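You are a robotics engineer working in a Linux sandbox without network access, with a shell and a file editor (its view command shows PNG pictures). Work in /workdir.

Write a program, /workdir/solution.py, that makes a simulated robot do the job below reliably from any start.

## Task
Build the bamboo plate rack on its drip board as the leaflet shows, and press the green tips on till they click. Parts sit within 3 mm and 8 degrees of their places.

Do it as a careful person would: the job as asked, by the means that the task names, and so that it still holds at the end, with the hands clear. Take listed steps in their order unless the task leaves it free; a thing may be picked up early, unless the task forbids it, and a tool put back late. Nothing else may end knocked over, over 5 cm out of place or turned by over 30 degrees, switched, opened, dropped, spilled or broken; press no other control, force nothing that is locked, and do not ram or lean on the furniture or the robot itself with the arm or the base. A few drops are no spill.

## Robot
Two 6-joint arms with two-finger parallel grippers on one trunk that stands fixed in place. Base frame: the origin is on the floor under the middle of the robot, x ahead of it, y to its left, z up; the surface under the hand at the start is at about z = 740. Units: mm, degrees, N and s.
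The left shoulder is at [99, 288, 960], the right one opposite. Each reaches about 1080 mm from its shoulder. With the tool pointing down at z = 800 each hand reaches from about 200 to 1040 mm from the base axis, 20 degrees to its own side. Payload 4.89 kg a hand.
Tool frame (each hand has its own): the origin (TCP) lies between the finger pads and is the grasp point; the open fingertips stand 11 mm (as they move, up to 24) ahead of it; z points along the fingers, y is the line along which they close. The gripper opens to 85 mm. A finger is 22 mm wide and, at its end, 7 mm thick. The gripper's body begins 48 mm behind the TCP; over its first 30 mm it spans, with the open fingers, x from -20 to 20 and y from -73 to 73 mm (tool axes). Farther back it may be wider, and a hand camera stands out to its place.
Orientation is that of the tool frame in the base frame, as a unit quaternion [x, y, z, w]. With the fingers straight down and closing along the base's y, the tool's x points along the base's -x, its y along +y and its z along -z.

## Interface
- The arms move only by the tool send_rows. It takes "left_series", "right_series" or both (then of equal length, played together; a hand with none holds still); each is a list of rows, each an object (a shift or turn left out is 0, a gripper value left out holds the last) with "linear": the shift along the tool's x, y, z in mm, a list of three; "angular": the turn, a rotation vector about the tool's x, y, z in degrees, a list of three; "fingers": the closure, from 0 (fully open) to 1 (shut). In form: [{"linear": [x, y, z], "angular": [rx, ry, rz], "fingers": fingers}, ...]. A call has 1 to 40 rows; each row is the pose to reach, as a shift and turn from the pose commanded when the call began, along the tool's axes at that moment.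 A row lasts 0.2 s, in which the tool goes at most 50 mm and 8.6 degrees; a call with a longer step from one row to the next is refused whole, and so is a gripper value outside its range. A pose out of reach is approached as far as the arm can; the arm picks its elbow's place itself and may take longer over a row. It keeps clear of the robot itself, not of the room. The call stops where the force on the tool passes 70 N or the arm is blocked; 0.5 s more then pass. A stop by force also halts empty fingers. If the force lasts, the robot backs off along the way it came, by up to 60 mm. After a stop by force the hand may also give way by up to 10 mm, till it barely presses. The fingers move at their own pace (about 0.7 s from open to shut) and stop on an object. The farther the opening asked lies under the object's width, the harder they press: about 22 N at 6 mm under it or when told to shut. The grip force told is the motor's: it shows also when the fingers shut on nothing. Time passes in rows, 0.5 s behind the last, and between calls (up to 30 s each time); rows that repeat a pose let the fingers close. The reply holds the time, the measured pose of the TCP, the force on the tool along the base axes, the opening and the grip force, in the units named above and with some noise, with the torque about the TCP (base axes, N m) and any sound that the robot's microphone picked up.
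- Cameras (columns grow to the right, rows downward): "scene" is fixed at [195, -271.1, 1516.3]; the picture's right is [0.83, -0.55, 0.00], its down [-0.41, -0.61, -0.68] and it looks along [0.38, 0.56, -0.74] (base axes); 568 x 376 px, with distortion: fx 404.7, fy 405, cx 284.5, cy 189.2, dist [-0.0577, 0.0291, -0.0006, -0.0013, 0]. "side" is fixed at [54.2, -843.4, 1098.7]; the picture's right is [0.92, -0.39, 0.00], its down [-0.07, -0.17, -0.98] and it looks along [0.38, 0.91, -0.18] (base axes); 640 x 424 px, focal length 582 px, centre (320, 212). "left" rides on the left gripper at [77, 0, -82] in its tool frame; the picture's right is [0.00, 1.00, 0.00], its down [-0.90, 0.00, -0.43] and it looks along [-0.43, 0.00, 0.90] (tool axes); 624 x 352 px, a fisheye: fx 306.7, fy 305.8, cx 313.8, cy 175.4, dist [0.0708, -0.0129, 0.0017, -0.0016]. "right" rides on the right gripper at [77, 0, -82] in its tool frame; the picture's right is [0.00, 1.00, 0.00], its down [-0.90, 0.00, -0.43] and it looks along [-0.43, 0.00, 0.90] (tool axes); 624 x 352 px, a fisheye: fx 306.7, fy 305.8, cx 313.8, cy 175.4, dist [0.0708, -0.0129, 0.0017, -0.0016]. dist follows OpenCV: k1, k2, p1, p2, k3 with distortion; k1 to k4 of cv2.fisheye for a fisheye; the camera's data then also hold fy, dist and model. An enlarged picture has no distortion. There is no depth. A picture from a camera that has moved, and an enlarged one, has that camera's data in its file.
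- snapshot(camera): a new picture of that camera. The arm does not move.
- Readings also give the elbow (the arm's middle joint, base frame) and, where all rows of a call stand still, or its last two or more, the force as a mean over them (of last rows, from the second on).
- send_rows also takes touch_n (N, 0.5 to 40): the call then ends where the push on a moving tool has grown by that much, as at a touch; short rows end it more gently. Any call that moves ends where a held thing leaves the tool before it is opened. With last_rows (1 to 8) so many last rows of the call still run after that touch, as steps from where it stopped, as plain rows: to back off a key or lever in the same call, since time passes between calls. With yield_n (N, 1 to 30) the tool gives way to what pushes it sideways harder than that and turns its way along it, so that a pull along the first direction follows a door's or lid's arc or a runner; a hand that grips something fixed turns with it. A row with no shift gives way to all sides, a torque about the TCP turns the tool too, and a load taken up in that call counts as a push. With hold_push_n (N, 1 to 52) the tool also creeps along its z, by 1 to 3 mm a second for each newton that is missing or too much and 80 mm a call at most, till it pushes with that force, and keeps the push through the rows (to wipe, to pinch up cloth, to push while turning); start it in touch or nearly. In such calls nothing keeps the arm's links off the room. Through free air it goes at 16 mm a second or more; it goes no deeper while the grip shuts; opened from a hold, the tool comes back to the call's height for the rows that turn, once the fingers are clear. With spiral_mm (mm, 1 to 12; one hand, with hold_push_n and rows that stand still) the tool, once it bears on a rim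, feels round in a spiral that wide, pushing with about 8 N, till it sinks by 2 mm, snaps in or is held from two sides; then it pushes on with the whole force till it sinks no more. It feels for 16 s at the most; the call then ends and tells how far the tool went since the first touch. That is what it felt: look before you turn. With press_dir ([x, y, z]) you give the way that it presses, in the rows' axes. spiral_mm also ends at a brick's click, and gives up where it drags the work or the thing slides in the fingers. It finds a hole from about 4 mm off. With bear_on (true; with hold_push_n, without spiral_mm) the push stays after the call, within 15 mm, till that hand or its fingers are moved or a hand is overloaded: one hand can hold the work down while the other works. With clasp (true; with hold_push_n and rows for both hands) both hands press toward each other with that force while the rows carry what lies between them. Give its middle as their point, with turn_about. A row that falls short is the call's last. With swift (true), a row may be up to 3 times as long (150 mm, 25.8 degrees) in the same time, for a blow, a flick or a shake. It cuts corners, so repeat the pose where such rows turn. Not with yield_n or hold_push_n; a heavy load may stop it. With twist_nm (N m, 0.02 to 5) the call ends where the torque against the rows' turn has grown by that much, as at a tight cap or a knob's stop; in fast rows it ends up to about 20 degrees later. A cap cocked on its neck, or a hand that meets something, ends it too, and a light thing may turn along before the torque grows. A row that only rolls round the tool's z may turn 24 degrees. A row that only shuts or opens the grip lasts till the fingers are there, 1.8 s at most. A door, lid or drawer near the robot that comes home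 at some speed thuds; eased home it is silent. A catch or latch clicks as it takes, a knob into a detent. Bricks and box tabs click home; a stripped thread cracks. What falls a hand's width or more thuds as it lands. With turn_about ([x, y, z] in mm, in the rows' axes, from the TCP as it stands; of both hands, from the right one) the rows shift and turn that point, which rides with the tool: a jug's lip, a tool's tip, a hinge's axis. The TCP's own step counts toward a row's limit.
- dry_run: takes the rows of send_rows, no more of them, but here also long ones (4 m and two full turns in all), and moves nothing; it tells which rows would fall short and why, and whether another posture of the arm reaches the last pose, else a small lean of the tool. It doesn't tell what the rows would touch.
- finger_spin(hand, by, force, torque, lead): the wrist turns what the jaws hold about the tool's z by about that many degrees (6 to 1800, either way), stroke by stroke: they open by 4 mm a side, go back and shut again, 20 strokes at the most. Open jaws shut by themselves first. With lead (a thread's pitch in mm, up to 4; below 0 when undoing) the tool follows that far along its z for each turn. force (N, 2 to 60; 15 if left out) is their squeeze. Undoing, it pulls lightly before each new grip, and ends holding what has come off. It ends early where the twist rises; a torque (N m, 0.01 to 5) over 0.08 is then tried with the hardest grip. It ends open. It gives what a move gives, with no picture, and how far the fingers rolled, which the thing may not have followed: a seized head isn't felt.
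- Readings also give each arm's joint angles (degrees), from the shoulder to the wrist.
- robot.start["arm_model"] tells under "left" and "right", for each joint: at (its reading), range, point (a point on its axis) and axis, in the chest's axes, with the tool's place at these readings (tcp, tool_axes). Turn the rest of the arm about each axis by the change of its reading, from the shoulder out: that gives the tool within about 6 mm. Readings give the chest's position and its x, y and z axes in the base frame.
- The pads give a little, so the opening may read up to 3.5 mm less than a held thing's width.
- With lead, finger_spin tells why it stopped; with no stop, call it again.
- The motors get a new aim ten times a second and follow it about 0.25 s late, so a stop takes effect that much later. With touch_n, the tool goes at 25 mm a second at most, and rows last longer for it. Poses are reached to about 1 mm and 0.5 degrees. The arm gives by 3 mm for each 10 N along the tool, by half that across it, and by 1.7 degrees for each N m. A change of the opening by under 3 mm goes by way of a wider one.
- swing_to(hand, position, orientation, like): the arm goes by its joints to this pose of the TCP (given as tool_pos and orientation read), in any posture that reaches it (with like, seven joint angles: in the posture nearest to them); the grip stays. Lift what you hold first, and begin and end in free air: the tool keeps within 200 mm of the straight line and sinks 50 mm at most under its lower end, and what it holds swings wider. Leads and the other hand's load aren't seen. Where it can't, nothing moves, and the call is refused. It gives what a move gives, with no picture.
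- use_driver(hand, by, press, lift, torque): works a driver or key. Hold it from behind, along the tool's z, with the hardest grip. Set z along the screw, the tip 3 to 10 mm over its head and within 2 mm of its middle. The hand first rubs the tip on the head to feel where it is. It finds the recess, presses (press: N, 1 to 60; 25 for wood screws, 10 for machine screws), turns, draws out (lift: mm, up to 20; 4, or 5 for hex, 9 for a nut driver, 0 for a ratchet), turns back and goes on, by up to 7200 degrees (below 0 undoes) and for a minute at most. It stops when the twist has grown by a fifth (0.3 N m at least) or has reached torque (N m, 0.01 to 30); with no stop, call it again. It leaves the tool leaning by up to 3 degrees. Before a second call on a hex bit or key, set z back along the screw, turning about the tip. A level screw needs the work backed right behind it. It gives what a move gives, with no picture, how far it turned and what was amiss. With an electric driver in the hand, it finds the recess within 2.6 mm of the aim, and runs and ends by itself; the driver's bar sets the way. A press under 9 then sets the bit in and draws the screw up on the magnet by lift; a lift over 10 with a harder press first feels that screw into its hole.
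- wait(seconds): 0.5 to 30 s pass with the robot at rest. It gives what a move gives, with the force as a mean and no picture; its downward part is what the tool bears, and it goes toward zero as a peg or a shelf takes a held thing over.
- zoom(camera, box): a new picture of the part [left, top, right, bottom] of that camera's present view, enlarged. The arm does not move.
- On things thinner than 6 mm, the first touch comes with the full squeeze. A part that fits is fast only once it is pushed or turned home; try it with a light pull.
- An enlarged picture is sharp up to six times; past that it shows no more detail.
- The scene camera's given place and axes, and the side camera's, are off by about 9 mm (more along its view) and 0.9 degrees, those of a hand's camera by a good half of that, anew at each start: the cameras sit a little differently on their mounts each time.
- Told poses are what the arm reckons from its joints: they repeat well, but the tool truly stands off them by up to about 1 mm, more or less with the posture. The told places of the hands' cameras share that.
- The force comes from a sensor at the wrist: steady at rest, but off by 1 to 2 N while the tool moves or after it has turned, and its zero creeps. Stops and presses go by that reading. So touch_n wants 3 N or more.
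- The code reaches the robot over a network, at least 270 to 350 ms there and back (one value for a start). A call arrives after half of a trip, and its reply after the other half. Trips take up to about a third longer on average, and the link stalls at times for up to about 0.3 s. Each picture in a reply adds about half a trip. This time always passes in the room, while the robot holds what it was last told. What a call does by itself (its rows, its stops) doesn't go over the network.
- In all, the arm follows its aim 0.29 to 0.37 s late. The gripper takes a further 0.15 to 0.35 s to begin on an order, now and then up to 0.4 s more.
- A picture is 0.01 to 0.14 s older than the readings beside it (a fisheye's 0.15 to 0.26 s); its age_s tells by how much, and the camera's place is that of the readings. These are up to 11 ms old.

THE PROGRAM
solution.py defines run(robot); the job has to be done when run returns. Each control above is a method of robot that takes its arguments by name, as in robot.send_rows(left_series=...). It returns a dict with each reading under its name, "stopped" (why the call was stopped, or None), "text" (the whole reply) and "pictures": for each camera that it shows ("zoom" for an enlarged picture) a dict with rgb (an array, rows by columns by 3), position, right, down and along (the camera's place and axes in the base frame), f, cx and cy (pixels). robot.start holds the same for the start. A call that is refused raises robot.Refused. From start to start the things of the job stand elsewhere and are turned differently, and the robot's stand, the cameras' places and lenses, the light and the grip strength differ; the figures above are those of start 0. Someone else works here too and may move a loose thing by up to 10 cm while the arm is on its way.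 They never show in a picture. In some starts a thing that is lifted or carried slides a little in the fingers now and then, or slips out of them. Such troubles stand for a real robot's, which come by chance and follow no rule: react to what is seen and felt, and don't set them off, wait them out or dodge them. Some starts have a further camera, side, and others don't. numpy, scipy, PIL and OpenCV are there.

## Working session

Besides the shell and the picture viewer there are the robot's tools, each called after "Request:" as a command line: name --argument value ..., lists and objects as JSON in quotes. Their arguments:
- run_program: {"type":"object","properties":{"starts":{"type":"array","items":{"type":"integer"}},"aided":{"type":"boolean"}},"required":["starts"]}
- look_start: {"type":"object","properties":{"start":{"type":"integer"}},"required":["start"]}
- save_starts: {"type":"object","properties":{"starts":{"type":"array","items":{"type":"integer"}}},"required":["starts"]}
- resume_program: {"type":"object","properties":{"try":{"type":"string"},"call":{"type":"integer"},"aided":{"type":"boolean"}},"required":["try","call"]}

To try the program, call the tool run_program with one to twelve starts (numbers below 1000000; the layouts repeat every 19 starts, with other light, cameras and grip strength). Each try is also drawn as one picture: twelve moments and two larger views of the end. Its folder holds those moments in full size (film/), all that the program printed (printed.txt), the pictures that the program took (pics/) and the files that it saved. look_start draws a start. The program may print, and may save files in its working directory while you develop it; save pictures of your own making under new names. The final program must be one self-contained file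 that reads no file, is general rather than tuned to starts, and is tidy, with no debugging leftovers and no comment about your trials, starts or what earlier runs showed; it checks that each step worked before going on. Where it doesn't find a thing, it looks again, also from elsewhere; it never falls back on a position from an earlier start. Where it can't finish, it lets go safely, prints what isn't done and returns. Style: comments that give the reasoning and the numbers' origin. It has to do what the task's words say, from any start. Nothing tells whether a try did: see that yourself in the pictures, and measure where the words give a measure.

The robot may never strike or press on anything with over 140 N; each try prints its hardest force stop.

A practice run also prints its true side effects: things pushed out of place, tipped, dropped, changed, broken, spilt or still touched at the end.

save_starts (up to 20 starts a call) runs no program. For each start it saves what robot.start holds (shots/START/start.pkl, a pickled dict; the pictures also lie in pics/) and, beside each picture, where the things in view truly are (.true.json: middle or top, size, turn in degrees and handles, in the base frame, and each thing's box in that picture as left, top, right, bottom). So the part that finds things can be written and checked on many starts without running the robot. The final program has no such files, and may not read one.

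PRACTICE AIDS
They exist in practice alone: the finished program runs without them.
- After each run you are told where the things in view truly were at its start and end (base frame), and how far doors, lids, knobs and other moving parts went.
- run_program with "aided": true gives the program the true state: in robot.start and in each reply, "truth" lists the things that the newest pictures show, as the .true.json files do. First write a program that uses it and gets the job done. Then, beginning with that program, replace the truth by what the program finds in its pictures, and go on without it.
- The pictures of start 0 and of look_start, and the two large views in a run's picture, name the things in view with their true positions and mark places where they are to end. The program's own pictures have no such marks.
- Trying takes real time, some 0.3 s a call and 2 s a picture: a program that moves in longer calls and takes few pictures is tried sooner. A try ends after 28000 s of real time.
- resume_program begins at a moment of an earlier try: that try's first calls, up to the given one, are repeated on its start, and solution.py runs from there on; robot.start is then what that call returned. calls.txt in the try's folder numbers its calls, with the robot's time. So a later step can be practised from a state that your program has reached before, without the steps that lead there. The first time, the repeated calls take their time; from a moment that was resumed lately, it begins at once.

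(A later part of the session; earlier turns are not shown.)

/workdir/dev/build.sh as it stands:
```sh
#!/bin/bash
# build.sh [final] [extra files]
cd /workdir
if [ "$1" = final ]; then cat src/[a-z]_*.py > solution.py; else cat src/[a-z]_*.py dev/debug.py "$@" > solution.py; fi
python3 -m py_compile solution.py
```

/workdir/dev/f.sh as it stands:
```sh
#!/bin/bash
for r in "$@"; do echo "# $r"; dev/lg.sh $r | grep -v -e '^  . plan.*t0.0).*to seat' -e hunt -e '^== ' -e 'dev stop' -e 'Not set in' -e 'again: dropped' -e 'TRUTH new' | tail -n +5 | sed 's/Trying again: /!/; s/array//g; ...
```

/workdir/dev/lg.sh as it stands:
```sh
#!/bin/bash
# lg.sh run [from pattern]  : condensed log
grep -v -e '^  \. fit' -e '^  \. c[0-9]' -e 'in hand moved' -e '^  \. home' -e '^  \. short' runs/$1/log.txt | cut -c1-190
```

Request:
run_program --starts '[3012,3013,3014,3015,3016,3017,3018,3022]' --aided true

```text
start 3012: the program ran to its end; ended at 1318 s after 537 calls; force stops 0; side effects: none; picture: runs/026_start3012/film.png
truly, at the start (base frame, mm): drip board middle [754.0, 209.0, 750.0], turned -90.0 degrees; cross bar middle [649.0, 386.0, 750.0], turned -90.0 degrees; long rail middle [495.0, 153.0, 751.0], turned -105.0 degrees; cross bar middle [786.0, 459.0, 750.0], turned 172.0 degrees; long rail middle [557.0, 271.0, 751.0], turned -89.0 degrees; short peg middle [669.0, 17.0, 790.0], turned -101.0 degrees; short peg middle [660.0, -26.0, 790.0], turned -101.0 degrees; short peg middle [712.0, 9.0, 790.0], turned -101.0 degrees; short peg middle [703.0, -34.0, 790.0], turned -101.0 degrees; short peg middle [755.0, 0.0, 790.0], turned -101.0 degrees; short peg middle [747.0, -43.0, 790.0], turned -101.0 degrees; tall peg middle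 [798.0, -8.0, 808.0], turned -101.0 degrees; tall peg middle [790.0, -51.0, 808.0], turned -101.0 degrees; tall peg middle [841.0, -17.0, 808.0], turned -101.0 degrees; tall peg middle [833.0, -60.0, 808.0], turned -101.0 degrees; spoon pot middle [462.0, 316.0, 783.0], turned -79.0 degrees
truly, at the end (base frame, mm): drip board middle [754.0, 209.0, 750.0], turned -90.0 degrees; cross bar middle [753.0, 321.0, 761.0], turned 0.0 degrees; long rail middle [712.0, 245.0, 762.0], turned -89.0 degrees; cross bar middle [754.0, 169.0, 761.0], turned -180.0 degrees; long rail middle [796.0, 245.0, 762.0], turned -89.0 degrees; short peg middle [795.0, 283.0, 799.0], turned -104.0 degrees; short peg middle [796.0, 245.0, 799.0], turned -104.0 degrees; short peg middle [796.0, 207.0, 799.0], turned -104.0 degrees; short peg middle [711.0, 282.0, 799.0], turned -104.0 degrees; short peg middle [712.0, 245.0, 799.0], turned -104.0 degrees; short peg middle [712.0, 207.0, 799.0], turned -75.0 degrees; tall peg middle [795.0, 321.0, 817.0], turned -104.0 degrees; tall peg middle [797.0, 169.0, 817.0], turned -104.0 degrees; tall peg middle [711.0, 320.0, 817.0], turned -145.0 degrees; tall peg middle [713.0, 168.0, 817.0], turned -108.0 degrees; spoon pot middle [755.0, 108.0, 793.0], turned 22.0 degrees
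 cross bar is not where it was
the place of the tall peg was not where it had been
dropped tall peg
the tip hangs askew in the fingers
the tip is not where it was
dropped tip
the tip hangs askew in the fingers
dropped spoon pot
the place of the spoon pot was not where it had been
The rack is built.
 real 2021s cpu 338s

start 3013: the program ran to its end; ended at 2634 s after 1074 calls; force stops 0; side effects: none; picture: runs/026_start3013/film.png
truly, at the start (base frame, mm): drip board middle [707.0, 244.0, 750.0], turned -88.0 degrees; cross bar middle [699.0, 415.0, 750.0], turned -2.0 degrees; long rail middle [490.0, 356.0, 751.0], turned 9.0 degrees; cross bar middle [490.0, 437.0, 750.0], turned 165.0 degrees; long rail middle [414.0, 208.0, 751.0], turned 75.0 degrees; short peg middle [551.0, -11.0, 790.0], turned -80.0 degrees; short peg middle [559.0, -55.0, 790.0], turned -80.0 degrees; short peg middle [595.0, -4.0, 790.0], turned -80.0 degrees; short peg middle [602.0, -47.0, 790.0], turned -80.0 degrees; short peg middle [638.0, 4.0, 790.0], turned -80.0 degrees; short peg middle [646.0, -39.0, 790.0], turned -80.0 degrees; tall peg middle [681.0, 12.0, 808.0], turned -80.0 degrees; tall peg middle [689.0, -31.0, 808.0], turned -80.0 degrees; tall peg middle [725.0, 20.0, 808.0], turned -80.0 degrees; tall peg middle [732.0, -24.0, 808.0], turned -80.0 degrees; spoon pot middle [612.0, 483.0, 783.0], turned 65.0 degrees
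truly, at the end (base frame, mm): drip board middle [707.0, 244.0, 750.0], turned -88.0 degrees; cross bar middle [702.0, 355.0, 761.0], turned 2.0 degrees; long rail middle [747.0, 281.0, 762.0], turned 92.0 degrees; cross bar middle [708.0, 203.0, 761.0], turned -177.0 degrees; long rail middle [663.0, 277.0, 762.0], turned 92.0 degrees; short peg middle [665.0, 239.0, 799.0], turned -165.0 degrees; short peg middle [748.0, 281.0, 799.0], turned -144.0 degrees; short peg middle [749.0, 243.0, 799.0], turned -54.0 degrees; short peg middle [662.0, 315.0, 799.0], turned -78.0 degrees; short peg middle [745.0, 319.0, 799.0], turned 171.0 degrees; short peg middle [664.0, 277.0, 799.0], turned -74.0 degrees; tall peg middle [744.0, 357.0, 817.0], turned -47.0 degrees; tall peg middle [750.0, 205.0, 817.0], turned -88.0 degrees; tall peg middle [661.0, 353.0, 817.0], turned 59.0 degrees; tall peg middle [523.0, 232.0, 747.0], turned 41.0 degrees; spoon pot middle [612.0, 483.0, 783.0], turned 65.0 degrees
e tip was not where it had been
the tip did not go home
stopped in row 8 (left hand): the held thing left the tool
the tip is not where it was
the place of the tip was not where it had been
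the tip is not where it was
the place of the tip was not where it had been
Stopped: a tip could not be set in
 real 4300s cpu 758s

start 3014: the program ran to its end; ended at 1347 s after 562 calls; force stops 0; side effects: none; picture: runs/026_start3014/film.png
truly, at the start (base frame, mm): drip board middle [661.0, 366.0, 750.0], turned 88.0 degrees; cross bar middle [792.0, 259.0, 750.0], turned -84.0 degrees; long rail middle [529.0, 385.0, 751.0], turned -103.0 degrees; cross bar middle [644.0, 615.0, 750.0], turned 168.0 degrees; long rail middle [372.0, 468.0, 751.0], turned 100.0 degrees; short peg middle [577.0, 137.0, 790.0], turned -90.0 degrees; short peg middle [577.0, 93.0, 790.0], turned -90.0 degrees; short peg middle [621.0, 137.0, 790.0], turned -90.0 degrees; short peg middle [621.0, 93.0, 790.0], turned -90.0 degrees; short peg middle [665.0, 137.0, 790.0], turned -90.0 degrees; short peg middle [665.0, 93.0, 790.0], turned -90.0 degrees; tall peg middle [709.0, 137.0, 808.0], turned -90.0 degrees; tall peg middle [709.0, 93.0, 808.0], turned -90.0 degrees; tall peg middle [753.0, 137.0, 808.0], turned -90.0 degrees; tall peg middle [753.0, 93.0, 808.0], turned -90.0 degrees; spoon pot middle [468.0, 602.0, 783.0], turned 106.0 degrees
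truly, at the end (base frame, mm): drip board middle [661.0, 366.0, 750.0], turned 88.0 degrees; cross bar middle [656.0, 253.0, 761.0], turned -2.0 degrees; long rail middle [701.0, 327.0, 762.0], turned -92.0 degrees; cross bar middle [662.0, 405.0, 761.0], turned 178.0 degrees; long rail middle [617.0, 331.0, 762.0], turned 88.0 degrees; short peg middle [699.0, 289.0, 799.0], turned -92.0 degrees; short peg middle [701.0, 327.0, 799.0], turned -93.0 degrees; short peg middle [703.0, 365.0, 799.0], turned -92.0 degrees; short peg middle [615.0, 293.0, 799.0], turned -92.0 degrees; short peg middle [617.0, 331.0, 799.0], turned -107.0 degrees; short peg middle [618.0, 369.0, 799.0], turned -47.0 degrees; tall peg middle [698.0, 251.0, 817.0], turned -90.0 degrees; tall peg middle [704.0, 403.0, 817.0], turned -52.0 degrees; tall peg middle [614.0, 255.0, 817.0], turned -92.0 degrees; tall peg middle [620.0, 407.0, 817.0], turned -92.0 degrees; spoon pot middle [665.0, 466.0, 793.0], turned 35.0 degrees
dropped tall peg
stopped in row 9 (left hand): the held thing left the tool
The rack is built.
 real 2187s cpu 451s

start 3015: the program ran to its end; ended at 983 s after 438 calls; force stops 0; side effects: none; picture: runs/026_start3015/film.png
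truly, at the start (base frame, mm): drip board middle [770.0, 278.0, 750.0], turned -88.0 degrees; cross bar middle [561.0, 551.0, 750.0], turned 23.0 degrees; long rail middle [512.0, 360.0, 751.0], turned 75.0 degrees; cross bar middle [778.0, 488.0, 750.0], turned -46.0 degrees; long rail middle [605.0, 289.0, 751.0], turned -110.0 degrees; short peg middle [576.0, 88.0, 790.0], turned -90.0 degrees; short peg middle [576.0, 44.0, 790.0], turned -90.0 degrees; short peg middle [620.0, 88.0, 790.0], turned -90.0 degrees; short peg middle [620.0, 44.0, 790.0], turned -90.0 degrees; short peg middle [664.0, 87.0, 790.0], turned -90.0 degrees; short peg middle [664.0, 43.0, 790.0], turned -90.0 degrees; tall peg middle [708.0, 87.0, 808.0], turned -90.0 degrees; tall peg middle [708.0, 43.0, 808.0], turned -90.0 degrees; tall peg middle [752.0, 87.0, 808.0], turned -90.0 degrees; tall peg middle [752.0, 43.0, 808.0], turned -90.0 degrees; spoon pot middle [610.0, 469.0, 783.0], turned -2.0 degrees
truly, at the end (base frame, mm): drip board middle [770.0, 278.0, 750.0], turned -88.0 degrees; cross bar middle [766.0, 390.0, 761.0], turned 2.0 degrees; long rail middle [726.0, 313.0, 762.0], turned 92.0 degrees; cross bar middle [771.0, 238.0, 761.0], turned 2.0 degrees; long rail middle [810.0, 315.0, 762.0], turned -88.0 degrees; short peg middle [808.0, 353.0, 799.0], turned -88.0 degrees; short peg middle [810.0, 315.0, 799.0], turned -88.0 degrees; short peg middle [811.0, 277.0, 799.0], turned -88.0 degrees; short peg middle [725.0, 350.0, 799.0], turned -144.0 degrees; short peg middle [726.0, 313.0, 799.0], turned -32.0 degrees; short peg middle [728.0, 274.0, 799.0], turned -77.0 degrees; tall peg middle [807.0, 391.0, 817.0], turned -88.0 degrees; tall peg middle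 [813.0, 239.0, 817.0], turned -88.0 degrees; tall peg middle [723.0, 388.0, 817.0], turned -91.0 degrees; tall peg middle [729.0, 237.0, 817.0], turned -91.0 degrees; spoon pot middle [773.0, 177.0, 793.0], turned -13.0 degrees
dropped short peg
dropped spoon pot
The rack is built.
 real 1489s cpu 195s

start 3016: the program ran to its end; ended at 4612 s after 1614 calls; force stops 0; side effects: none; picture: runs/026_start3016/film.png
truly, at the start (base frame, mm): drip board middle [695.0, 274.0, 750.0], turned -91.0 degrees; cross bar middle [742.0, 451.0, 750.0], turned 9.0 degrees; long rail middle [436.0, 172.0, 751.0], turned -177.0 degrees; cross bar middle [746.0, 526.0, 750.0], turned -180.0 degrees; long rail middle [477.0, 377.0, 751.0], turned 16.0 degrees; short peg middle [590.0, 88.0, 790.0], turned -87.0 degrees; short peg middle [593.0, 44.0, 790.0], turned -87.0 degrees; short peg middle [634.0, 90.0, 790.0], turned -87.0 degrees; short peg middle [637.0, 46.0, 790.0], turned -87.0 degrees; short peg middle [678.0, 92.0, 790.0], turned -87.0 degrees; short peg middle [681.0, 48.0, 790.0], turned -87.0 degrees; tall peg middle [722.0, 95.0, 808.0], turned -87.0 degrees; tall peg middle [724.0, 51.0, 808.0], turned -87.0 degrees; tall peg middle [766.0, 97.0, 808.0], turned -87.0 degrees; tall peg middle [768.0, 53.0, 808.0], turned -87.0 degrees; spoon pot middle [529.0, 484.0, 783.0], turned 116.0 degrees
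truly, at the end (base frame, mm): drip board middle [696.0, 275.0, 750.0], turned -91.0 degrees; cross bar middle [695.0, 235.0, 761.0], turned -1.0 degrees; long rail middle [654.0, 312.0, 762.0], turned -91.0 degrees; cross bar middle [697.0, 387.0, 761.0], turned 179.0 degrees; long rail middle [738.0, 311.0, 762.0], turned 90.0 degrees; short peg middle [738.0, 349.0, 799.0], turned -91.0 degrees; short peg middle [738.0, 311.0, 799.0], turned -91.0 degrees; short peg middle [737.0, 274.0, 799.0], turned -90.0 degrees; short peg middle [654.0, 350.0, 799.0], turned -91.0 degrees; short peg middle [653.0, 312.0, 799.0], turned -105.0 degrees; short peg middle [654.0, 274.0, 799.0], turned -46.0 degrees; tall peg middle [738.0, 387.0, 817.0], turned -48.0 degrees; tall peg middle [738.0, 235.0, 817.0], turned -91.0 degrees; tall peg middle [654.0, 388.0, 817.0], turned -90.0 degrees; tall peg middle [653.0, 236.0, 817.0], turned 62.0 degrees; spoon pot middle [493.0, 279.0, 783.0], turned 67.0 degrees
angs askew in the fingers
the spoon pot is not where it was
the spoon pot did not go home
the spoon pot is not where it was
the spoon pot did not go home
the spoon pot hangs askew in the fingers
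the spoon pot is not where it was
the spoon pot did not go home
Stopped: a spoon pot could not be set in
 real 12264s cpu 5159s

start 3017: the program ran to its end; ended at 3299 s after 1068 calls; force stops 0; side effects: none; picture: runs/026_start3017/film.png
truly, at the start (base frame, mm): drip board middle [681.0, 238.0, 750.0], turned -96.0 degrees; cross bar middle [745.0, 521.0, 750.0], turned 171.0 degrees; long rail middle [466.0, 345.0, 751.0], turned 116.0 degrees; cross bar middle [468.0, 478.0, 750.0], turned 5.0 degrees; long rail middle [544.0, 248.0, 751.0], turned -90.0 degrees; short peg middle [595.0, 50.0, 790.0], turned -104.0 degrees; short peg middle [584.0, 7.0, 790.0], turned -104.0 degrees; short peg middle [638.0, 39.0, 790.0], turned -104.0 degrees; short peg middle [627.0, -4.0, 790.0], turned -104.0 degrees; short peg middle [680.0, 28.0, 790.0], turned -104.0 degrees; short peg middle [670.0, -14.0, 790.0], turned -104.0 degrees; tall peg middle [723.0, 18.0, 808.0], turned -104.0 degrees; tall peg middle [712.0, -25.0, 808.0], turned -104.0 degrees; tall peg middle [766.0, 7.0, 808.0], turned -104.0 degrees; tall peg middle [755.0, -36.0, 808.0], turned -104.0 degrees; spoon pot middle [370.0, 198.0, 783.0], turned -121.0 degrees
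truly, at the end (base frame, mm): drip board middle [681.0, 238.0, 750.0], turned -96.0 degrees; cross bar middle [676.0, 198.0, 761.0], turned 174.0 degrees; long rail middle [643.0, 278.0, 762.0], turned 84.0 degrees; cross bar middle [693.0, 349.0, 761.0], turned -6.0 degrees; long rail middle [727.0, 269.0, 762.0], turned -96.0 degrees; short peg middle [731.0, 306.0, 799.0], turned -112.0 degrees; short peg middle [727.0, 268.0, 799.0], turned -87.0 degrees; short peg middle [678.0, 294.0, 757.0], turned 179.0 degrees; short peg middle [723.0, 231.0, 799.0], turned -111.0 degrees; short peg middle [647.0, 315.0, 799.0], turned -106.0 degrees; short peg middle [644.0, 278.0, 799.0], turned -133.0 degrees; tall peg middle [735.0, 344.0, 817.0], turned -111.0 degrees; tall peg middle [718.0, 193.0, 817.0], turned -86.0 degrees; tall peg middle [652.0, 353.0, 817.0], turned -111.0 degrees; tall peg middle [635.0, 202.0, 817.0], turned -91.0 degrees; spoon pot middle [325.0, 525.0, 768.0], turned 125.0 degrees
ngs askew in the fingers
the short peg is out of the reach of the fingers
SKIPPED a short peg could not be set in
dropped spoon pot
stopped in row 20 (left hand): the held thing left the tool
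the spoon pot is out of the reach of the fingers
SKIPPED a spoon pot could not be set in
The rack is built.
 real 14796s cpu 9810s

start 3018: the program ran to its end; ended at 1482 s after 611 calls; force stops 0; side effects: none; picture: runs/026_start3018/film.png
truly, at the start (base frame, mm): drip board middle [752.0, 210.0, 750.0], turned -88.0 degrees; cross bar middle [743.0, 388.0, 750.0], turned -2.0 degrees; long rail middle [477.0, 269.0, 751.0], turned 42.0 degrees; cross bar middle [753.0, 451.0, 750.0], turned -16.0 degrees; long rail middle [632.0, 228.0, 751.0], turned -90.0 degrees; short peg middle [662.0, 23.0, 790.0], turned -92.0 degrees; short peg middle [660.0, -21.0, 790.0], turned -92.0 degrees; short peg middle [706.0, 21.0, 790.0], turned -92.0 degrees; short peg middle [704.0, -23.0, 790.0], turned -92.0 degrees; short peg middle [750.0, 20.0, 790.0], turned -92.0 degrees; short peg middle [748.0, -24.0, 790.0], turned -92.0 degrees; tall peg middle [794.0, 18.0, 808.0], turned -92.0 degrees; tall peg middle [792.0, -26.0, 808.0], turned -92.0 degrees; tall peg middle [838.0, 17.0, 808.0], turned -92.0 degrees; tall peg middle [836.0, -27.0, 808.0], turned -92.0 degrees; spoon pot middle [596.0, 402.0, 783.0], turned -118.0 degrees
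truly, at the end (base frame, mm): drip board middle [752.0, 210.0, 750.0], turned -88.0 degrees; cross bar middle [753.0, 170.0, 761.0], turned 3.0 degrees; long rail middle [708.0, 244.0, 762.0], turned 92.0 degrees; cross bar middle [747.0, 322.0, 761.0], turned 3.0 degrees; long rail middle [792.0, 248.0, 762.0], turned -88.0 degrees; short peg middle [791.0, 286.0, 799.0], turned -77.0 degrees; short peg middle [792.0, 248.0, 799.0], turned -98.0 degrees; short peg middle [794.0, 210.0, 799.0], turned -98.0 degrees; short peg middle [707.0, 282.0, 799.0], turned 133.0 degrees; short peg middle [708.0, 244.0, 799.0], turned -102.0 degrees; short peg middle [710.0, 206.0, 799.0], turned -133.0 degrees; tall peg middle [789.0, 324.0, 817.0], turned -88.0 degrees; tall peg middle [795.0, 172.0, 817.0], turned -88.0 degrees; tall peg middle [705.0, 320.0, 817.0], turned 156.0 degrees; tall peg middle [711.0, 168.0, 817.0], turned -87.0 degrees; spoon pot middle [756.0, 109.0, 793.0], turned 21.0 degrees
dropped cross bar
dropped long rail
dropped short peg
dropped tall peg
dropped tip
dropped spoon pot
The rack is built.
 real 2414s cpu 444s

start 3022: the program ran to its end; ended at 1524 s after 588 calls; force stops 1, the hardest at 70 N; side effects: none; picture: runs/026_start3022/film.png
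truly, at the start (base frame, mm): drip board middle [743.0, 241.0, 750.0], turned -87.0 degrees; cross bar middle [759.0, 463.0, 750.0], turned 105.0 degrees; long rail middle [711.0, -67.0, 751.0], turned 172.0 degrees; cross bar middle [406.0, 407.0, 750.0], turned 171.0 degrees; long rail middle [602.0, 209.0, 751.0], turned -93.0 degrees; short peg middle [587.0, 38.0, 790.0], turned -92.0 degrees; short peg middle [586.0, -6.0, 790.0], turned -92.0 degrees; short peg middle [631.0, 36.0, 790.0], turned -92.0 degrees; short peg middle [630.0, -8.0, 790.0], turned -92.0 degrees; short peg middle [675.0, 35.0, 790.0], turned -92.0 degrees; short peg middle [674.0, -9.0, 790.0], turned -92.0 degrees; tall peg middle [719.0, 33.0, 808.0], turned -92.0 degrees; tall peg middle [718.0, -11.0, 808.0], turned -92.0 degrees; tall peg middle [763.0, 31.0, 808.0], turned -92.0 degrees; tall peg middle [762.0, -12.0, 808.0], turned -92.0 degrees; spoon pot middle [517.0, 341.0, 783.0], turned 177.0 degrees
truly, at the end (base frame, mm): drip board middle [743.0, 241.0, 750.0], turned -87.0 degrees; cross bar middle [745.0, 201.0, 761.0], turned -177.0 degrees; long rail middle [700.0, 274.0, 762.0], turned -87.0 degrees; cross bar middle [738.0, 352.0, 761.0], turned -177.0 degrees; long rail middle [783.0, 279.0, 762.0], turned -87.0 degrees; short peg middle [782.0, 317.0, 799.0], turned -87.0 degrees; short peg middle [784.0, 279.0, 799.0], turned -87.0 degrees; short peg middle [785.0, 241.0, 799.0], turned -87.0 degrees; short peg middle [698.0, 312.0, 799.0], turned -88.0 degrees; short peg middle [700.0, 274.0, 799.0], turned -102.0 degrees; short peg middle [702.0, 236.0, 799.0], turned 1.0 degrees; tall peg middle [780.0, 354.0, 817.0], turned -75.0 degrees; tall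 peg middle [787.0, 203.0, 817.0], turned -87.0 degrees; tall peg middle [696.0, 350.0, 817.0], turned -87.0 degrees; tall peg middle [703.0, 198.0, 817.0], turned -87.0 degrees; spoon pot middle [748.0, 140.0, 793.0], turned -30.0 degrees
re it was
the place of the cross bar was not where it had been
stopped in row 1 (left hand): the held thing left the tool
stopped in row 14 (left hand): the held thing left the tool
dropped tip
the tip hangs askew in the fingers
dropped spoon pot
the spoon pot is not where it was
The rack is built.
 real 2495s cpu 529s
```

```bash
cd /workdir && dev/build.sh final
```

```text
(no output)
```

```bash
cd /workdir; dev/f.sh 026_start3016 | head -48; grep -n "stopped.*force\|70 N\|OVERLOAD\|FORCE" runs/026_start3022/log.txt | cut -c1-220 | head -3
```

```text
# 026_start3016
DROP tall peg [757.67 406.75 936.09] call 240
ex call 255 tall peg(760.1,418.5,746.0|-9.1 t90.0)
plan tall peg(760.1,418.5,746.0|-9.1 t90.0) w12 cost 9 yaw -99 lean [30. -5.] at [21.8 -6.7 87.5] to tall peg(542.5,317.1,745
plan tall peg(542.5,317.1,745.9|130.0 t90.0) w12 cost 14 yaw 40 lean [ 19. -23.] at [21.8 -6.7 96.5] to seat
DROP tall peg [666.32 220.29 894.29] call 334
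in hand NOT FOUND [-0. -0.  0.] [ 0. -0.  0.] foot [0. 0. 0.]
!the tall peg hangs askew in the fingers
!stopped in row 8 (left hand): the held thing left the tool; the commanded pose is now the measured one
ex call 359 tall peg(571.8,203.7,745.8|14.2 t89.8)
plan tall peg(571.8,203.7,745.8|14.2 t89.8) w12 cost 9 yaw 93 lean [-30.  -2.] at [-22.8  -0.4  96.6] to seat
!the tall peg is not where it was
ex call 376 tall peg(584.1,266.2,745.8|8.7 t89.9)
plan tall peg(584.1,266.2,745.8|8.7 t89.9) w12 cost 68 yaw -87 lean [ 0. -8.] at [-21.9   2.5  92.1] to tall peg(542.5,317.1,
plan tall peg(542.5,317.1,745.9|130.0 t90.0) w12 cost 14 yaw 40 lean [ 19. -23.] at [-22.8  -0.6  96.5] to seat
DROP tip [718.02 196.32 914.48] call 436
ex call 451 tip(684.6,197.6,759.5|34.6 t92.2)
plan NONE tip(684.6,197.6,759.5|34.6 t92.2)
stroke tip(684.6,197.6,759.5|34.6 t92.2) (([694.42, 185.95, 793.41]), ((110.89328645345988), ([14.01,  5.35, -0.  ])), ([-33.
ex call 467 tip(679.2,194.3,760.3|160.1 t96.5)
plan NONE tip(679.2,194.3,760.3|160.1 t96.5)
stroke tip(679.2,194.3,760.3|160.1 t96.5) (([685.75, 187.23, 791.58]), ((-78.5443518540585), ([-0., -0.,  0.])), ([-35.28,  -
ex call 483 tip(679.2,194.7,758.7|152.9 t90.8)
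plan NONE tip(679.2,194.7,758.7|152.9 t90.8)
stroke tip(679.2,194.7,758.7|152.9 t90.8) (([687.46, 181.95, 792.85]), ((103.86792037938439), ([14.56,  3.6 , -0.  ])), ([-34
ex call 499 tip(683.0,194.0,759.3|-1.7 t90.2)
plan NONE tip(683.0,194.0,759.3|-1.7 t90.2)
stroke tip(683.0,194.0,759.3|-1.7 t90.2) (([687.2 , 179.34, 793.47]), ((-93.18795106736673), ([14.98, -0.83,  0.  ])), ([-35.
ex call 515 tip(682.1,193.8,758.8|-179.1 t89.7)
plan NONE tip(682.1,193.8,758.8|-179.1 t89.7)
stroke tip(682.1,193.8,758.8|-179.1 t89.7) (([683.48, 173.18, 793.34]), ((79.79761959533607), ([29.53, -5.31,  0.  ])), ([-35
ex call 531 tip(682.4,193.8,758.6|-15.1 t89.9)
plan NONE tip(682.4,193.8,758.6|-15.1 t89.9)
stroke tip(682.4,193.8,758.6|-15.1 t89.9) (([675.06, 184.97, 791.71]), ((75.88937039622303), ([ 4.85, -1.22,  0.  ])), ([34.9
ex call 548 tip(695.3,190.8,758.9|-13.5 t89.7)
plan NONE tip(695.3,190.8,758.9|-13.5 t89.7)
stroke tip(695.3,190.8,758.9|-13.5 t89.7) (([688.3 , 181.71, 791.99]), ((78.18026151321085), ([ 4.89, -1.02,  0.  ])), ([35.2
ex call 565 tip(698.4,190.3,759.1|169.1 t89.9)
plan NONE tip(698.4,190.3,759.1|169.1 t89.9)
stroke tip(698.4,190.3,759.1|169.1 t89.9) (([688.28, 166.86, 792.16]), ((77.96623916019176), ([44.01, -9.38,  0.  ])), ([35.2
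ex call 582 tip(698.1,190.3,759.1|-11.9 t90.0)
plan NONE tip(698.1,190.3,759.1|-11.9 t90.0)
stroke tip(698.1,190.3,759.1|-11.9 t90.0) (([688.03, 166.86, 792.11]), ((-101.97946070787516), ([44.02, -9.34,  0.  ])), ([35
ex call 598 tip(706.3,191.3,758.6|-131.3 t89.9)
plan NONE tip(706.3,191.3,758.6|-131.3 t89.9)
stroke tip(706.3,191.3,758.6|-131.3 t89.9) (([703.01, 182.27, 790.8 ]), ((-78.57886470322775), ([-0., -0.,  0.])), ([35.29,  
ex call 615 tip(706.2,191.3,759.3|5.3 t89.8)
plan NONE tip(706.2,191.3,759.3|5.3 t89.8)
434:  . c478 t1230.3 n20 {'touch_n': 4} p [403.2, 256.8, 764.3] y-100.39 F [-1.0, 1.0, -0.5] gap 16.3 stops so far: 1, the hardest at 70 N | stopped in row 20 (left hand): the force on the tool passed its limit at 70 N (
435:  . c479 t1232.0 n1  p [403.5, 256.7, 764.2] y-100.55 F [0.2, -0.1, -0.7] gap 31.3 stops so far: 1, the hardest at 70 N
436:  . c480 t1233.7 n3  p [403.4, 256.7, 804.9] y-100.55 F [0.3, -0.2, -0.2] gap 31.3 stops so far: 1, the hardest at 70 N
```

```bash
cd /workdir && sed -n 420,434p runs/026_start3022/log.txt | cut -c1-420; echo; grep -n "in hand" runs/026_start30{12,16,22}/log.txt | grep -B1 "NOT FOUND" | cut -c10-150 | head -24; echo; awk '/plan spoon pot/{f=1} f' runs/026_start3016/log.txt | grep -v "^  . c[0-9]" | head -22 | cut -c1-170
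```

```text
  . fit v474 tip(696.1,350.9,900.2|-14.7 t0.0) x1 agree 0.18 moved [-0.32 -0.05 -0.45] [-0.01 -0.   -0.  ]
  . fit v474 tip(698.6,358.3,913.2|-14.8 t2.9) x1 agree 0.45 moved [ 0.57  0.53 -0.25] [0.12 1.33 0.09]
  . fit v474 tip(700.0,365.1,914.6|-14.7 t13.1) x1 agree 0.52 moved [ 1.98  0.16 -2.19] [0.03 0.41 0.04]
  . fit v474 tip(694.5,345.2,914.3|-14.7 t20.4) x1 agree 0.49 moved [ 0.22 -0.12 -0.01] [-0.03 -0.8   0.02]
  . fit v474 tip(697.3,355.9,902.0|-14.7 t33.3) x1 agree 0.33 moved [ 1.57 -0.11 -1.95] [ 0.01  0.74 -0.02]
  . fit v474 tip(694.8,345.9,915.4|-14.7 t29.6) x1 agree 0.24 moved [-0.08 -0.02 -0.1 ] [-0.   -0.08  0.  ]
  . fit v474 tip(694.4,344.2,913.6|-14.7 t12.9) x1 agree 0.35 moved [ 0.4   0.03 -0.24] [ 0.02  0.19 -0.01]
  . fit v474 tip(697.7,356.0,914.4|-14.7 t12.3) x1 agree 0.34 moved [ 1.46  0.2  -1.39] [0.03 0.47 0.03]
  . fit v474 tip(698.1,359.0,910.8|-14.7 t3.4) x1 agree 0.40 moved [-0.01 -0.1  -0.04] [-0.   -0.86 -0.02]
  . fit v474 tip(697.7,357.6,898.2|-14.7 t29.4) x1 agree 0.36 moved [ 0.14 -0.17  0.04] [ 0.   -0.34  0.  ]
  . fit v474 tip(694.2,342.1,912.9|-14.6 t0.4) x1 agree 0.30 moved [ 0.71  0.35 -0.16] [ 0.06  0.42 -0.05]
  . in hand NOT FOUND [-0.  0.  0.] [-0. -0.  0.] foot [0. 0. 0.]
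Trying again: the tip hangs askew in the fingers
== tip call 476 t=1221.2
  . c478 t1230.3 n20 {'touch_n': 4} p [403.2, 256.8, 764.3] y-100.39 F [-1.0, 1.0, -0.5] gap 16.3 stops so far: 1, the hardest at 70 N | stopped in row 20 (left hand): the force on the tool passed its limit at 70 N (the readings are from after the stop); the commanded pose is now the measured one

start3012/log.txt:364:  . in hand moved [-0.53 -0.03 -2.42] [ 0.02  0.08 -0.  ] foot [-0.51 -0.03 -2.42]
start3012/log.txt:389:  . in hand NOT FOUND [ 0. -0.  0.] [0. 0. 0.] foot [0. 0. 0.]
start3012/log.txt:401:  . in hand NOT FOUND [ 0. -0.  0.] [0. 0. 0.] foot [0. 0. 0.]

start3012/log.txt:465:  . in hand moved [-0.11 -0.14 -0.69] [-0.   -0.03  0.  ] foot [-0.11 -0.14 -0.69]
start3012/log.txt:484:  . in hand NOT FOUND [-0. -0.  0.] [ 0. -0. -0.] foot [0. 0. 0.]
start3012/log.txt:496:  . in hand NOT FOUND [-0. -0.  0.] [ 0. -0. -0.] foot [0. 0. 0.]

start3016/log.txt:333:  . in hand moved [-0.19 -0.06 -0.24] [-0.23  0.14  0.  ] foot [ 0.04  0.31 -0.24]
start3016/log.txt:353:  . in hand NOT FOUND [-0. -0.  0.] [ 0. -0.  0.] foot [0. 0. 0.]
start3016/log.txt:365:  . in hand NOT FOUND [-0. -0.  0.] [ 0. -0.  0.] foot [0. 0. 0.]

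start3016/log.txt:906:  . in hand moved [ -2.86  -0.13 -12.47] [-0.62  8.26  0.04] foot [  5.39   0.49 -13.11]
start3016/log.txt:930:  . in hand NOT FOUND [-0. -0. -0.] [ 0. -0.  0.] foot [0. 0. 0.]
start3016/log.txt:942:  . in hand NOT FOUND [-0. -0. -0.] [ 0. -0.  0.] foot [0. 0. 0.]

start3016/log.txt:1064:  . in hand moved [ -0.93  -0.1  -13.59] [-0.17  3.63  0.01] foot [  2.72   0.07 -13.68]
start3016/log.txt:1088:  . in hand NOT FOUND [ 0. -0. -0.] [ 0.  0. -0.] foot [0. 0. 0.]
start3016/log.txt:1100:  . in hand NOT FOUND [ 0. -0. -0.] [ 0.  0. -0.] foot [0. 0. 0.]

start3022/log.txt:384:  . in hand moved [-0.28  0.03 -0.28] [-0.01 -0.07  0.  ] foot [-0.3   0.03 -0.27]
start3022/log.txt:419:  . in hand NOT FOUND [-0.  0.  0.] [-0. -0.  0.] foot [0. 0. 0.]
start3022/log.txt:431:  . in hand NOT FOUND [-0.  0.  0.] [-0. -0.  0.] foot [0. 0. 0.]

  . plan spoon pot(528.2,484.4,739.9|-0.0 t0.0) w56 cost 3 yaw -105 lean [10. -3.] at [-0.2 -0.9 71.2] to seat
  . fit v1080 spoon pot(528.4,484.2,739.9|-0.0 t0.0) x1 agree 0.78 moved [0.26 0.5  0.  ] [ 0.    0.   -0.01]
  . fit v1087 spoon pot(660.9,152.0,780.2|-0.9 t0.3) x1 agree 0.89 moved [ 0.29 -0.01 -0.48] [ 0.02 -0.6   0.  ]
  . fit v1087 spoon pot(660.9,151.9,780.3|-0.9 t0.4) x1 agree 0.90 moved [ 0.31 -0.02 -0.5 ] [ 0.02 -0.63  0.  ]
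  . fit v1087 spoon pot(660.8,151.6,778.2|-0.9 t0.8) x1 agree 0.64 moved [-0.   -0.03 -0.43] [0.02 1.04 0.01]
  . fit v1087 spoon pot(660.9,151.9,780.2|-0.9 t0.4) x1 agree 0.89 moved [ 1.3  -0.02 -0.53] [0.02 1.49 0.  ]
  . fit v1087 spoon pot(660.9,152.0,779.8|-0.9 t0.3) x1 agree 0.70 moved [ 0.81  0.13 -0.17] [ 0.21 -1.28  0.03]
  . fit v1087 spoon pot(660.6,151.2,774.7|-0.9 t2.2) x1 agree 0.53 moved [-0.1  -0.07  0.27] [ 0.01 -0.19  0.01]
  . fit v1087 spoon pot(661.2,152.5,777.8|-0.9 t0.6) x1 agree 0.56 moved [-1.42  0.04  0.8 ] [-0.01 -1.81 -0.  ]
  . fit v1087 spoon pot(661.0,152.2,782.6|-0.9 t0.3) x1 agree 0.64 moved [-1.02 -0.03  2.25] [-0.03  0.48 -0.  ]
  . fit v1087 spoon pot(660.9,152.0,782.1|-0.9 t2.0) x1 agree 0.53 moved [-0.53 -0.07  0.08] [-0.01 -0.2  -0.  ]
  . fit v1087 spoon pot(660.6,150.9,774.1|-0.9 t0.4) x1 agree 0.36 moved [ 0.38 -0.03 -0.78] [0.02 0.11 0.  ]
  . fit v1087 spoon pot(661.0,152.3,783.9|-0.9 t3.5) x1 agree 0.44 moved [ 0.5   0.01 -0.25] [0.06 0.51 0.01]
  . in hand moved [ 0.29 -0.01 -0.48] [ 0.02 -0.6   0.  ] foot [-0.32 -0.03 -0.61]
  . fit v1087 board(694.0,274.7,739.9|-90.8 t0.0) x10 agree 0.86 moved [0.   0.06 0.  ] [0.   0.   0.16]
  . home [692.45 173.12 822.15] yaw -105.81 seat spoon pot(692.6,173.7,750.7|-90.8 t0.0)
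  . DROP spoon pot [668.6  156.96 849.31] call 1088
Trying again: dropped spoon pot
== spoon pot call 1091 t=3473.3
  . fit v1094 spoon pot(661.4,152.0,779.5|-0.9 t0.8) x1 agree 0.30 moved [-0.15 -0.14 -0.61] [-0.03 -0.01  0.  ]
  . fit v1094 spoon pot(660.4,146.7,762.2|-0.9 t1.4) x1 agree 0.86 moved [-0.15  0.01  0.28] [-0.23 -0.48 -0.04]
  . fit v1094 spoon pot(660.7,147.5,759.6|-0.9 t2.4) x1 agree 0.58 moved [-0.58  0.14  0.95] [-0.17 -1.54 -0.05]
```

```bash
cd /workdir && sed -n '/^def fit_in_fingers/,/^def wrong_end/p' src/b_vision.py
```

```text
def fit_in_fingers(view, body, others):
    """Fits a held part, which can slide and turn in the plane of the pads; False if it cannot."""
    pads, given = view.tool @ shift(z=12), body.at
    ends = carry(given, body.shape.bounds)
    lever = np.degrees(1 / norm(carry(inv(pads), ends)[:, ::2], axis=1).max())     # degrees for 1 mm
    as_given = outlines([view], [body], others)
    first = fit([view], [body], others, pads, (0.7, 0.3, 1, 0.3, 0.5, 0.3), 1.2)
    # Mostly it has not slid, so another pose has to fit clearly better to be believed, and better
    # than the 0.6 that a wrong one reaches by sharing the part's sides and one end.
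    wanted, found = max(first + 0.1, 0.65), first > 0.45
    if wanted > 1 or not as_given:
        return found
    moves = grid_of_moves(pads, span(14, 1), [0], range(-13, 27), [0], span(34, 1.3 * lever), [0])
    merits = as_given[0].merits(moves, 0.8) * view.within(view.project((moves @ given)[:, :3, 3]), 20)
    pixels = view.project(carry_all(moves, ends))
    for _ in range(10):
        k = merits.argmax()
        merits[norm(pixels - pixels[k], axis=-1).max(1) < 2 * view.scale(body.middle)] = 0
        slid = part(body.name, moves[k] @ given)
        merit = fit([view], [slid], others, pads, (2, 0.3, 2, 0.3, 2, 0.3), 1.2)
        # Seen end-on, a peg's outline is so small that it fits anywhere.
        end_on = body.name in TENON and angle_between(slid.at[:3, 2], view.eye - slid.middle) < 12
        if merit > wanted and not end_on:
            body.at, wanted, found = slid.at, merit, True
    return found


# ---------------------------------------------------------------- finding things

def find_slab(view, mask, table, size, headings, allowed, open_end=False):
    """The pose of the slab whose top the mask fills best while leaving a band round it empty,
    and the contrast of the two (1 at best). With open_end, mask may go on past its +x side."""
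    cell, half, band = 3.0, 220, 4
    middle = view.on_level(np.array(view.rgb.shape[1::-1]) / 2, table + size[2])
    cells = np.arange(-half, half + 1) * cell
    flat = np.stack(np.meshgrid(cells, cells, [0.0], indexing='ij'), -1)[:, :, 0]
    rows, columns = (2 * round(side / cell / 2 - 0.5) + 1 for side in size[:2])
    outer = (columns + 2 * band, rows + (1 if open_end else 2) * band)
    best = (None, -1.0)
    for angle in headings:
        points = carry(pose(middle, angle * Z), flat)
        pixels = view.project(points)
        top = sample(mask.astype(np.float32), pixels) * view.within(pixels).astype(np.float32)
        inside = cv2.boxFilter(top, -1, (columns, rows), normalize=False)
        around = cv2.boxFilter(top, -1, outer, normalize=False,
                               anchor=(columns // 2 + band, rows // 2 + band)) - inside
        contrast = inside / (rows * columns) - around / (outer[0] * outer[1] - rows * columns)
        contrast[~allowed(points)] = -1
        peak = np.unravel_index(contrast.argmax(), contrast.shape)
        if contrast[peak] > best[1]:
            best = pose(points[peak] - size[2] * Z, angle * Z), float(contrast[peak])
    return best


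def surfaces(view):
    """Masks of the bare table, the dark mat, white things and the dark wood of the peg block.

    The pale wooden table fills much of any wide view, so it is the yardstick. In any light, the
    mat is 0.55 times as bright and 0.42 less warm; the board 1.15 and -0.37; the block 0.45 and 0.29.
    """
    bright, _, warm = view.colours()
    table = (warm > np.percentile(warm, 85) - 0.1) & (bright > np.percentile(bright, 50))
    bright, warm = bright / np.median(bright[table]), warm - np.median(warm[table])
    return {'table': (warm > -0.19) & (bright > 0.3),
            'mat': (abs(warm + 0.42) < 0.16) & (bright > 0.3) & (bright < 0.78),
            'white': (abs(warm + 0.37) < 0.16) & (bright > 0.72),
            'block': (warm > 0.15) & (bright < 0.65)}


def find_holes(view, z):
    """The middles of dark round spots, 8.4 mm wide, in wood at about height z."""
    red = view.rgb[..., 0] + 4
    width = int(13 * view.f / (view.eye[2] - z)) | 1
    around = cv2.morphologyEx(red, cv2.MORPH_CLOSE, np.ones((width, width), np.uint8))
    warm = view.colours()[2]
    holes = []
    for darkness in (0.55, 0.7, 0.4):
        contours = cv2.findContours((red < darkness * around).astype(np.uint8), cv2.RETR_LIST,
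                                    cv2.CHAIN_APPROX_NONE)[0]
        for contour in contours:
            if not 8 <= len(contour) <= 4 * width:
                continue
            rim = view.on_level(contour[:, 0], z)
            middle = rim.mean(0)
            radii = norm(rim - middle, axis=1)
            wood = sample(warm, view.project(circle(middle, 6.5)[None, :, :3]))
            if (2.6 < radii.mean() < 5 and radii.std() < 0.8 and np.median(wood) > 0.3
                    and all(norm(middle - hole) > 5 for hole in holes)):
                holes.append(middle)
    return holes


def find_beams(view, table):
    """Cross bars and rails that stand as they will in the rack, told by their rows of holes."""
    holes = np.array(find_holes(view, table + 21)).reshape(-1, 3)
    found = []
    for name, pattern in HOLES.items():
        for a, b in itertools.combinations(holes, 2):
            # The second hole from each end: these lie in the top face of either part.
            if abs(norm(b - a) + 2 * pattern[1, 0]) > 3:
                continue
            at = pose((*(a + b)[:2] / 2, table), heading(b - a) * Z)
            expected = view.on_level(view.project(carry(at, pattern)), table + 21)
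            met = norm(expected[:, None] - holes, axis=-1).min(1) < 3
            body = part(name, at)
            # A hole on a notch's floor may be hidden; a rail needs all five to be told from a shifted one.
            if (met.sum() >= (5 if name == 'long rail' else 3)
                    and all(other.distance(body.middle[None])[0] > 3 for other in found)
                    and fit([view], [part(name, at)], [], at, (5, 5, 5, 0, 1, 3)) > 0.6):
                fit_on_table(view, [body], [])
                found.append(body)
    return found


def hole_pixels(view, beam):
    """Where the middle of each hole of a beam shows, measured singly; nan for a hidden one."""
    pixels = []
    for middle in HOLES[beam.name]:
        hole = Body('hole', HOLE, beam.at @ pose(middle))
        clear = fit([view], [hole], [], hole.at, (2, 2, 0, 0, 0, 0), 1.5) > 0.7
        pixels.append(view.project(hole.at[:3, 3]) if clear else (np.nan, np.nan))
    return np.array(pixels)


def green_patches(view):
    """Outlines of the patches of the kit's strong green (0.45; the mat has about 0.06)."""
    mask = cv2.morphologyEx(np.uint8(view.colours()[1] > 0.22), cv2.MORPH_OPEN, np.ones((3, 3)))
    for contour in cv2.findContours(mask, cv2.RETR_EXTERNAL, cv2.CHAIN_APPROX_NONE)[0]:
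        if view.within(contour[:, 0], 1).all():
            yield cv2.convexHull(contour)[:, 0].astype(np.float32)


def silhouette(view, body):
    rims = np.vstack([circle(z * Z, r)[:, :3] for z, r in zip(body.shape.z, body.shape.r)])
    return cv2.convexHull(view.project(carry(body.at, rims)).astype(np.float32))[:, 0]


def centroid(polygon):
    m = cv2.moments(polygon)
    return np.array([m['m10'], m['m01']]) / max(m['m00'], 1e-6)


def find_green(view, table):
    """Tips and the pot: green patches that have their size and outline."""
    found = []
    for patch in green_patches(view):
        for name in ('tip', 'spoon pot'):
            half = SHAPES[name].z[-1] / 2
            spot = view.on_level(centroid(patch), table + half)
            body = part(name, pose(spot - half * Z))
            body.at[:3, 3] += spot - view.on_level(centroid(silhouette(view, body)), table + half)
            model = silhouette(view, body)
            shared = cv2.intersectConvexConvex(patch, model)[0]
            if shared > 0.7 * max(cv2.contourArea(patch), cv2.contourArea(model)):
                if fit_on_table(view, [body], [], reach=half / 4) > 0.5:
                    found.append(body)
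    return found


def wrong_end(view, body, others):
```

```bash
cd /workdir && export OMP_NUM_THREADS=1; grep -l "stops so far" runs/*/log.txt; grep -c "fingers met" runs/*/log.txt | grep -v ":0"; awk '/DROP spoon pot/{f=1} f' runs/026_start3016/log.txt | grep -v -e "fit v" -e "^==" -e hunt -e " home " | grep -v "n[0-9]*  p" | sed 's/spoon pot//g; s/Trying again: the /!/; s/^  . //; s/stopped in row.*hand)//; s/{.touch_n.: /t/' | head -30 | cut -c1-135; grep -B1 "NOT FOUND" runs/026_start30{12,16,22}/log.txt | grep -o "start30[0-9]*\|fit v[0-9]* [a-z ]*" | grep -B1 fit | grep -v "^--" | paste - - | tr '\n' ';'
```

```text
runs/020_start176/log.txt
runs/024_start2133/log.txt
runs/026_start3022/log.txt
runs/010_start28/log.txt:2
runs/010_start47/log.txt:2
runs/020_start171/log.txt:1
runs/024_start2136/log.txt:14
DROP  [668.6  156.96 849.31] call 1088
Trying again: dropped 
in hand moved [-9.56  0.09 15.69] [-0.25  1.18 -0.05] foot [-8.35  0.35 15.94]
c1099 t3493.6 n11 t7} p [692.7, 179.8, 843.8] y-105.66 F [0.1, -0.5, -0.4] gap 55.2 : TOUCH
! did not go home
in hand moved [  0.26  -0.22 -12.49] [-0.52  3.18 -0.06] foot [  4.42   0.48 -11.45]
c1112 t3521.7 n11 t7} p [693.7, 181.5, 834.9] y-106.03 F [1.4, -0.1, 0.5] gap 55.2 : TOUCH
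c1119 t3534.7 n11 t7} p [696.2, 180.7, 834.9] y-105.96 F [-1.0, -0.9, 1.2] gap 55.2 : TOUCH
c1125 t3545.7 n11 t7} p [695.6, 179.7, 834.7] y-106.03 F [0.0, -0.6, 1.0] gap 54.8 : TOUCH
c1129 t3552.7 n11 t7} p [695.5, 182.4, 834.8] y-105.96 F [0.1, -0.4, 1.5] gap 54.8 : TOUCH
c1135 t3563.7 n11 t7} p [697.0, 180.1, 834.9] y-105.71 F [-0.1, -0.4, 1.1] gap 54.8 : TOUCH
c1139 t3570.9 n11 t7} p [694.1, 181.8, 834.7] y-105.55 F [0.5, -0.3, 0.3] gap 54.8 : TOUCH
c1144 t3580.0 n11 t7} p [695.0, 178.7, 834.5] y-105.71 F [-0.3, -0.6, 0.8] gap 54.8 : TOUCH
c1149 t3589.1 n11 t7} p [696.5, 183.5, 835.1] y-105.71 F [0.2, -0.7, 0.3] gap 54.8 : TOUCH
! did not go home
c1154 t3604.1 n20 t4} p [495.7, 285.1, 809.6] y-100.24 F [-0.3, -0.1, 0.0] gap 54.8 : TOUCH
plan (493.5,275.9,739.9|5.0 t0.0) w56 cost 0 yaw -100 lean [ 0. -0.] at [ 0.   0.  69.6] to seat
c1161 t3617.5 n11 t5} p [493.7, 279.0, 809.5] y-100.14 F [-0.5, -0.7, -0.4] gap 74.4 
in hand moved [ 0.21 -0.03 -0.41] [ 0.22 -0.34  0.  ] foot [-0.14 -0.25 -0.4 ]
c1173 t3650.1 n11 t7} p [691.6, 172.4, 823.1] y-106.10 F [-0.1, -0.9, 3.2] gap 54.8 : TOUCH
! did not go home
in hand moved [ -2.86  -0.13 -12.47] [-0.62  8.26  0.04] foot [  5.39   0.49 -13.11]
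c1186 t3678.0 n11 t7} p [692.6, 174.0, 818.6] y-106.05 F [0.4, -0.8, 2.5] gap 58.1 : TOUCH
c1193 t3690.6 n11 t7} p [693.7, 175.6, 819.7] y-105.48 F [-0.8, 0.6, 1.4] gap 57.6 : TOUCH
c1197 t3697.3 n11 t7} p [693.6, 175.0, 819.8] y-105.64 F [0.0, -0.1, 1.3] gap 57.2 : TOUCH
c1200 t3702.0 n11 t7} p [693.8, 177.2, 820.0] y-105.48 F [0.1, -0.2, 1.0] gap 57.2 : TOUCH
c1206 t3712.6 n11 t7} p [694.5, 175.5, 820.2] y-105.32 F [-0.8, 0.4, 1.0] gap 57.2 : TOUCH
c1210 t3719.2 n11 t7} p [692.6, 176.2, 820.4] y-105.32 F [-0.4, 0.1, 1.4] gap 56.8 : TOUCH
c1217 t3731.8 n11 t7} p [694.2, 173.4, 820.2] y-105.73 F [0.5, 0.8, 0.9] gap 56.8 : TOUCH
c1224 t3744.3 n11 t7} p [693.8, 177.4, 820.8] y-105.32 F [0.8, -0.1, 1.1] gap 56.8 : TOUCH
start3012	fit v361 tip;start3012	fit v363 tip;start3012	fit v440 tip;start3012	fit v442 tip;start3016	fit v340 tall peg;start3016	fit v342 tall peg;start3016	fit v1230 spoon pot;start3016	fit v1232 spoon pot;start3016	fit v1526 spoon pot;start3016	fit v1528 spoon pot;start3022	fit v472 tip;start3022	fit v474 tip;
```

```bash
cd /workdir && for r in 020_start176 024_start2133; do grep -B6 "passed its limit" runs/$r/log.txt | grep -v "fit v" | tail -4 | cut -c1-170; done; echo; dev/f.sh 026_start3017 | cut -c1-105 | grep -v "^ex call" | awk 'NR<=16 || /pot/' | head -26
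```

```text
# 026_start3017
MOVED belief [-62.49  24.1    0.  ] 2.806395480379466
!the place of the short peg was not where it had been
DROP short peg [682.3 266.7 874.2] call 179
in hand NOT FOUND [ 0. -0.  0.] [-0. -0.  0.] foot [0. 0. 0.]
!the short peg hangs askew in the fingers
plan NONE short peg(676.6,254.2,756.6|179.2 t90.0)
stroke short peg(676.6,254.2,756.6|179.2 t90.0) None
!the short peg is out of the reach of the fingers
plan NONE short peg(676.6,254.2,757.0|-1.5 t90.1)
stroke short peg(676.6,254.2,757.0|-1.5 t90.1) None
plan NONE short peg(676.6,254.1,757.3|-4.7 t90.0)
stroke short peg(676.6,254.1,757.3|-4.7 t90.0) None
plan NONE short peg(676.8,254.1,756.0|178.8 t90.1)
stroke short peg(676.8,254.1,756.0|178.8 t90.1) None
plan NONE short peg(676.8,254.1,756.4|179.5 t89.7)
DROP spoon pot [413.77 186.15 889.48] call 757
plan spoon pot(309.9,286.3,767.7|35.7 t90.0) w56 cost 9 yaw -53 lean [24. 18.] at [-6.4  0.4 69.7] to sea
plan NONE spoon pot(289.9,500.6,767.7|-42.1 t89.5)
stroke spoon pot(289.9,500.6,767.7|-42.1 t89.5) (([331.54, 515.09, 820.46]), ((124.66055052408569), ([37.
plan NONE spoon pot(359.6,549.6,770.4|94.1 t92.5)
stroke spoon pot(359.6,549.6,770.4|94.1 t92.5) (([331.78, 515.46, 820.94]), ((-54.6902146675709), ([36.72
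plan NONE spoon pot(289.7,500.5,767.7|108.1 t89.7)
stroke spoon pot(289.7,500.5,767.7|108.1 t89.7) (([336.42, 507.59, 820.36]), ((124.68135178046029), ([37.
plan NONE spoon pot(289.7,500.5,767.7|116.3 t89.5)
stroke spoon pot(289.7,500.5,767.7|116.3 t89.5) (([336.49, 507.53, 820.43]), ((-55.4760922075946), ([37.0
```

```bash
cd /workdir && dev/f.sh 026_start3013 | cut -c1-100 | awk '/DROP tip/{f=1} f' | head -16
```

```text
DROP tip [631.37 171.46 923.99] call 555
ex call 570 tip(583.1,156.3,740.2|-14.7 t0.2)
plan tip(583.1,156.3,740.2|-14.7 t0.2) w17 cost 0 yaw 120 lean [-0.  0.] at [ 0.  -0.  26.4] to seat
DROP tip [670.76 203.76 911.15] call 617
ex call 632 False
ex call 644 tip(667.2,201.3,873.7|100.4 t0.3)
plan tip(667.2,201.3,873.7|100.4 t0.3) w17 cost 0 yaw 115 lean [ 0. -0.] at [ 0.   0.  26.4] to seat
!the place of the tip was not where it had been
!stopped in row 10 (left hand): the held thing left the tool; the commanded pose is now the measured
!the hand fell short of its goal
!stopped in row 11 (left hand): the held thing left the tool; the commanded pose is now the measured
ex call 709 tall peg(553.2,124.5,746.4|-117.8 t88.5)
plan tall peg(553.2,124.5,746.4|-117.8 t88.5) w12 cost 14 yaw -57 lean [-25. -16.] at [22.6  1.  97.
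in hand NOT FOUND [ 0. -0.  0.] [-0.  0. -0.] foot [0. 0. 0.]
!the tall peg hangs askew in the fingers
plan tall peg(491.3,400.7,745.9|-30.0 t90.0) w12 cost 9 yaw -120 lean [ 26. -15.] at [22.8  1.  96.5
```

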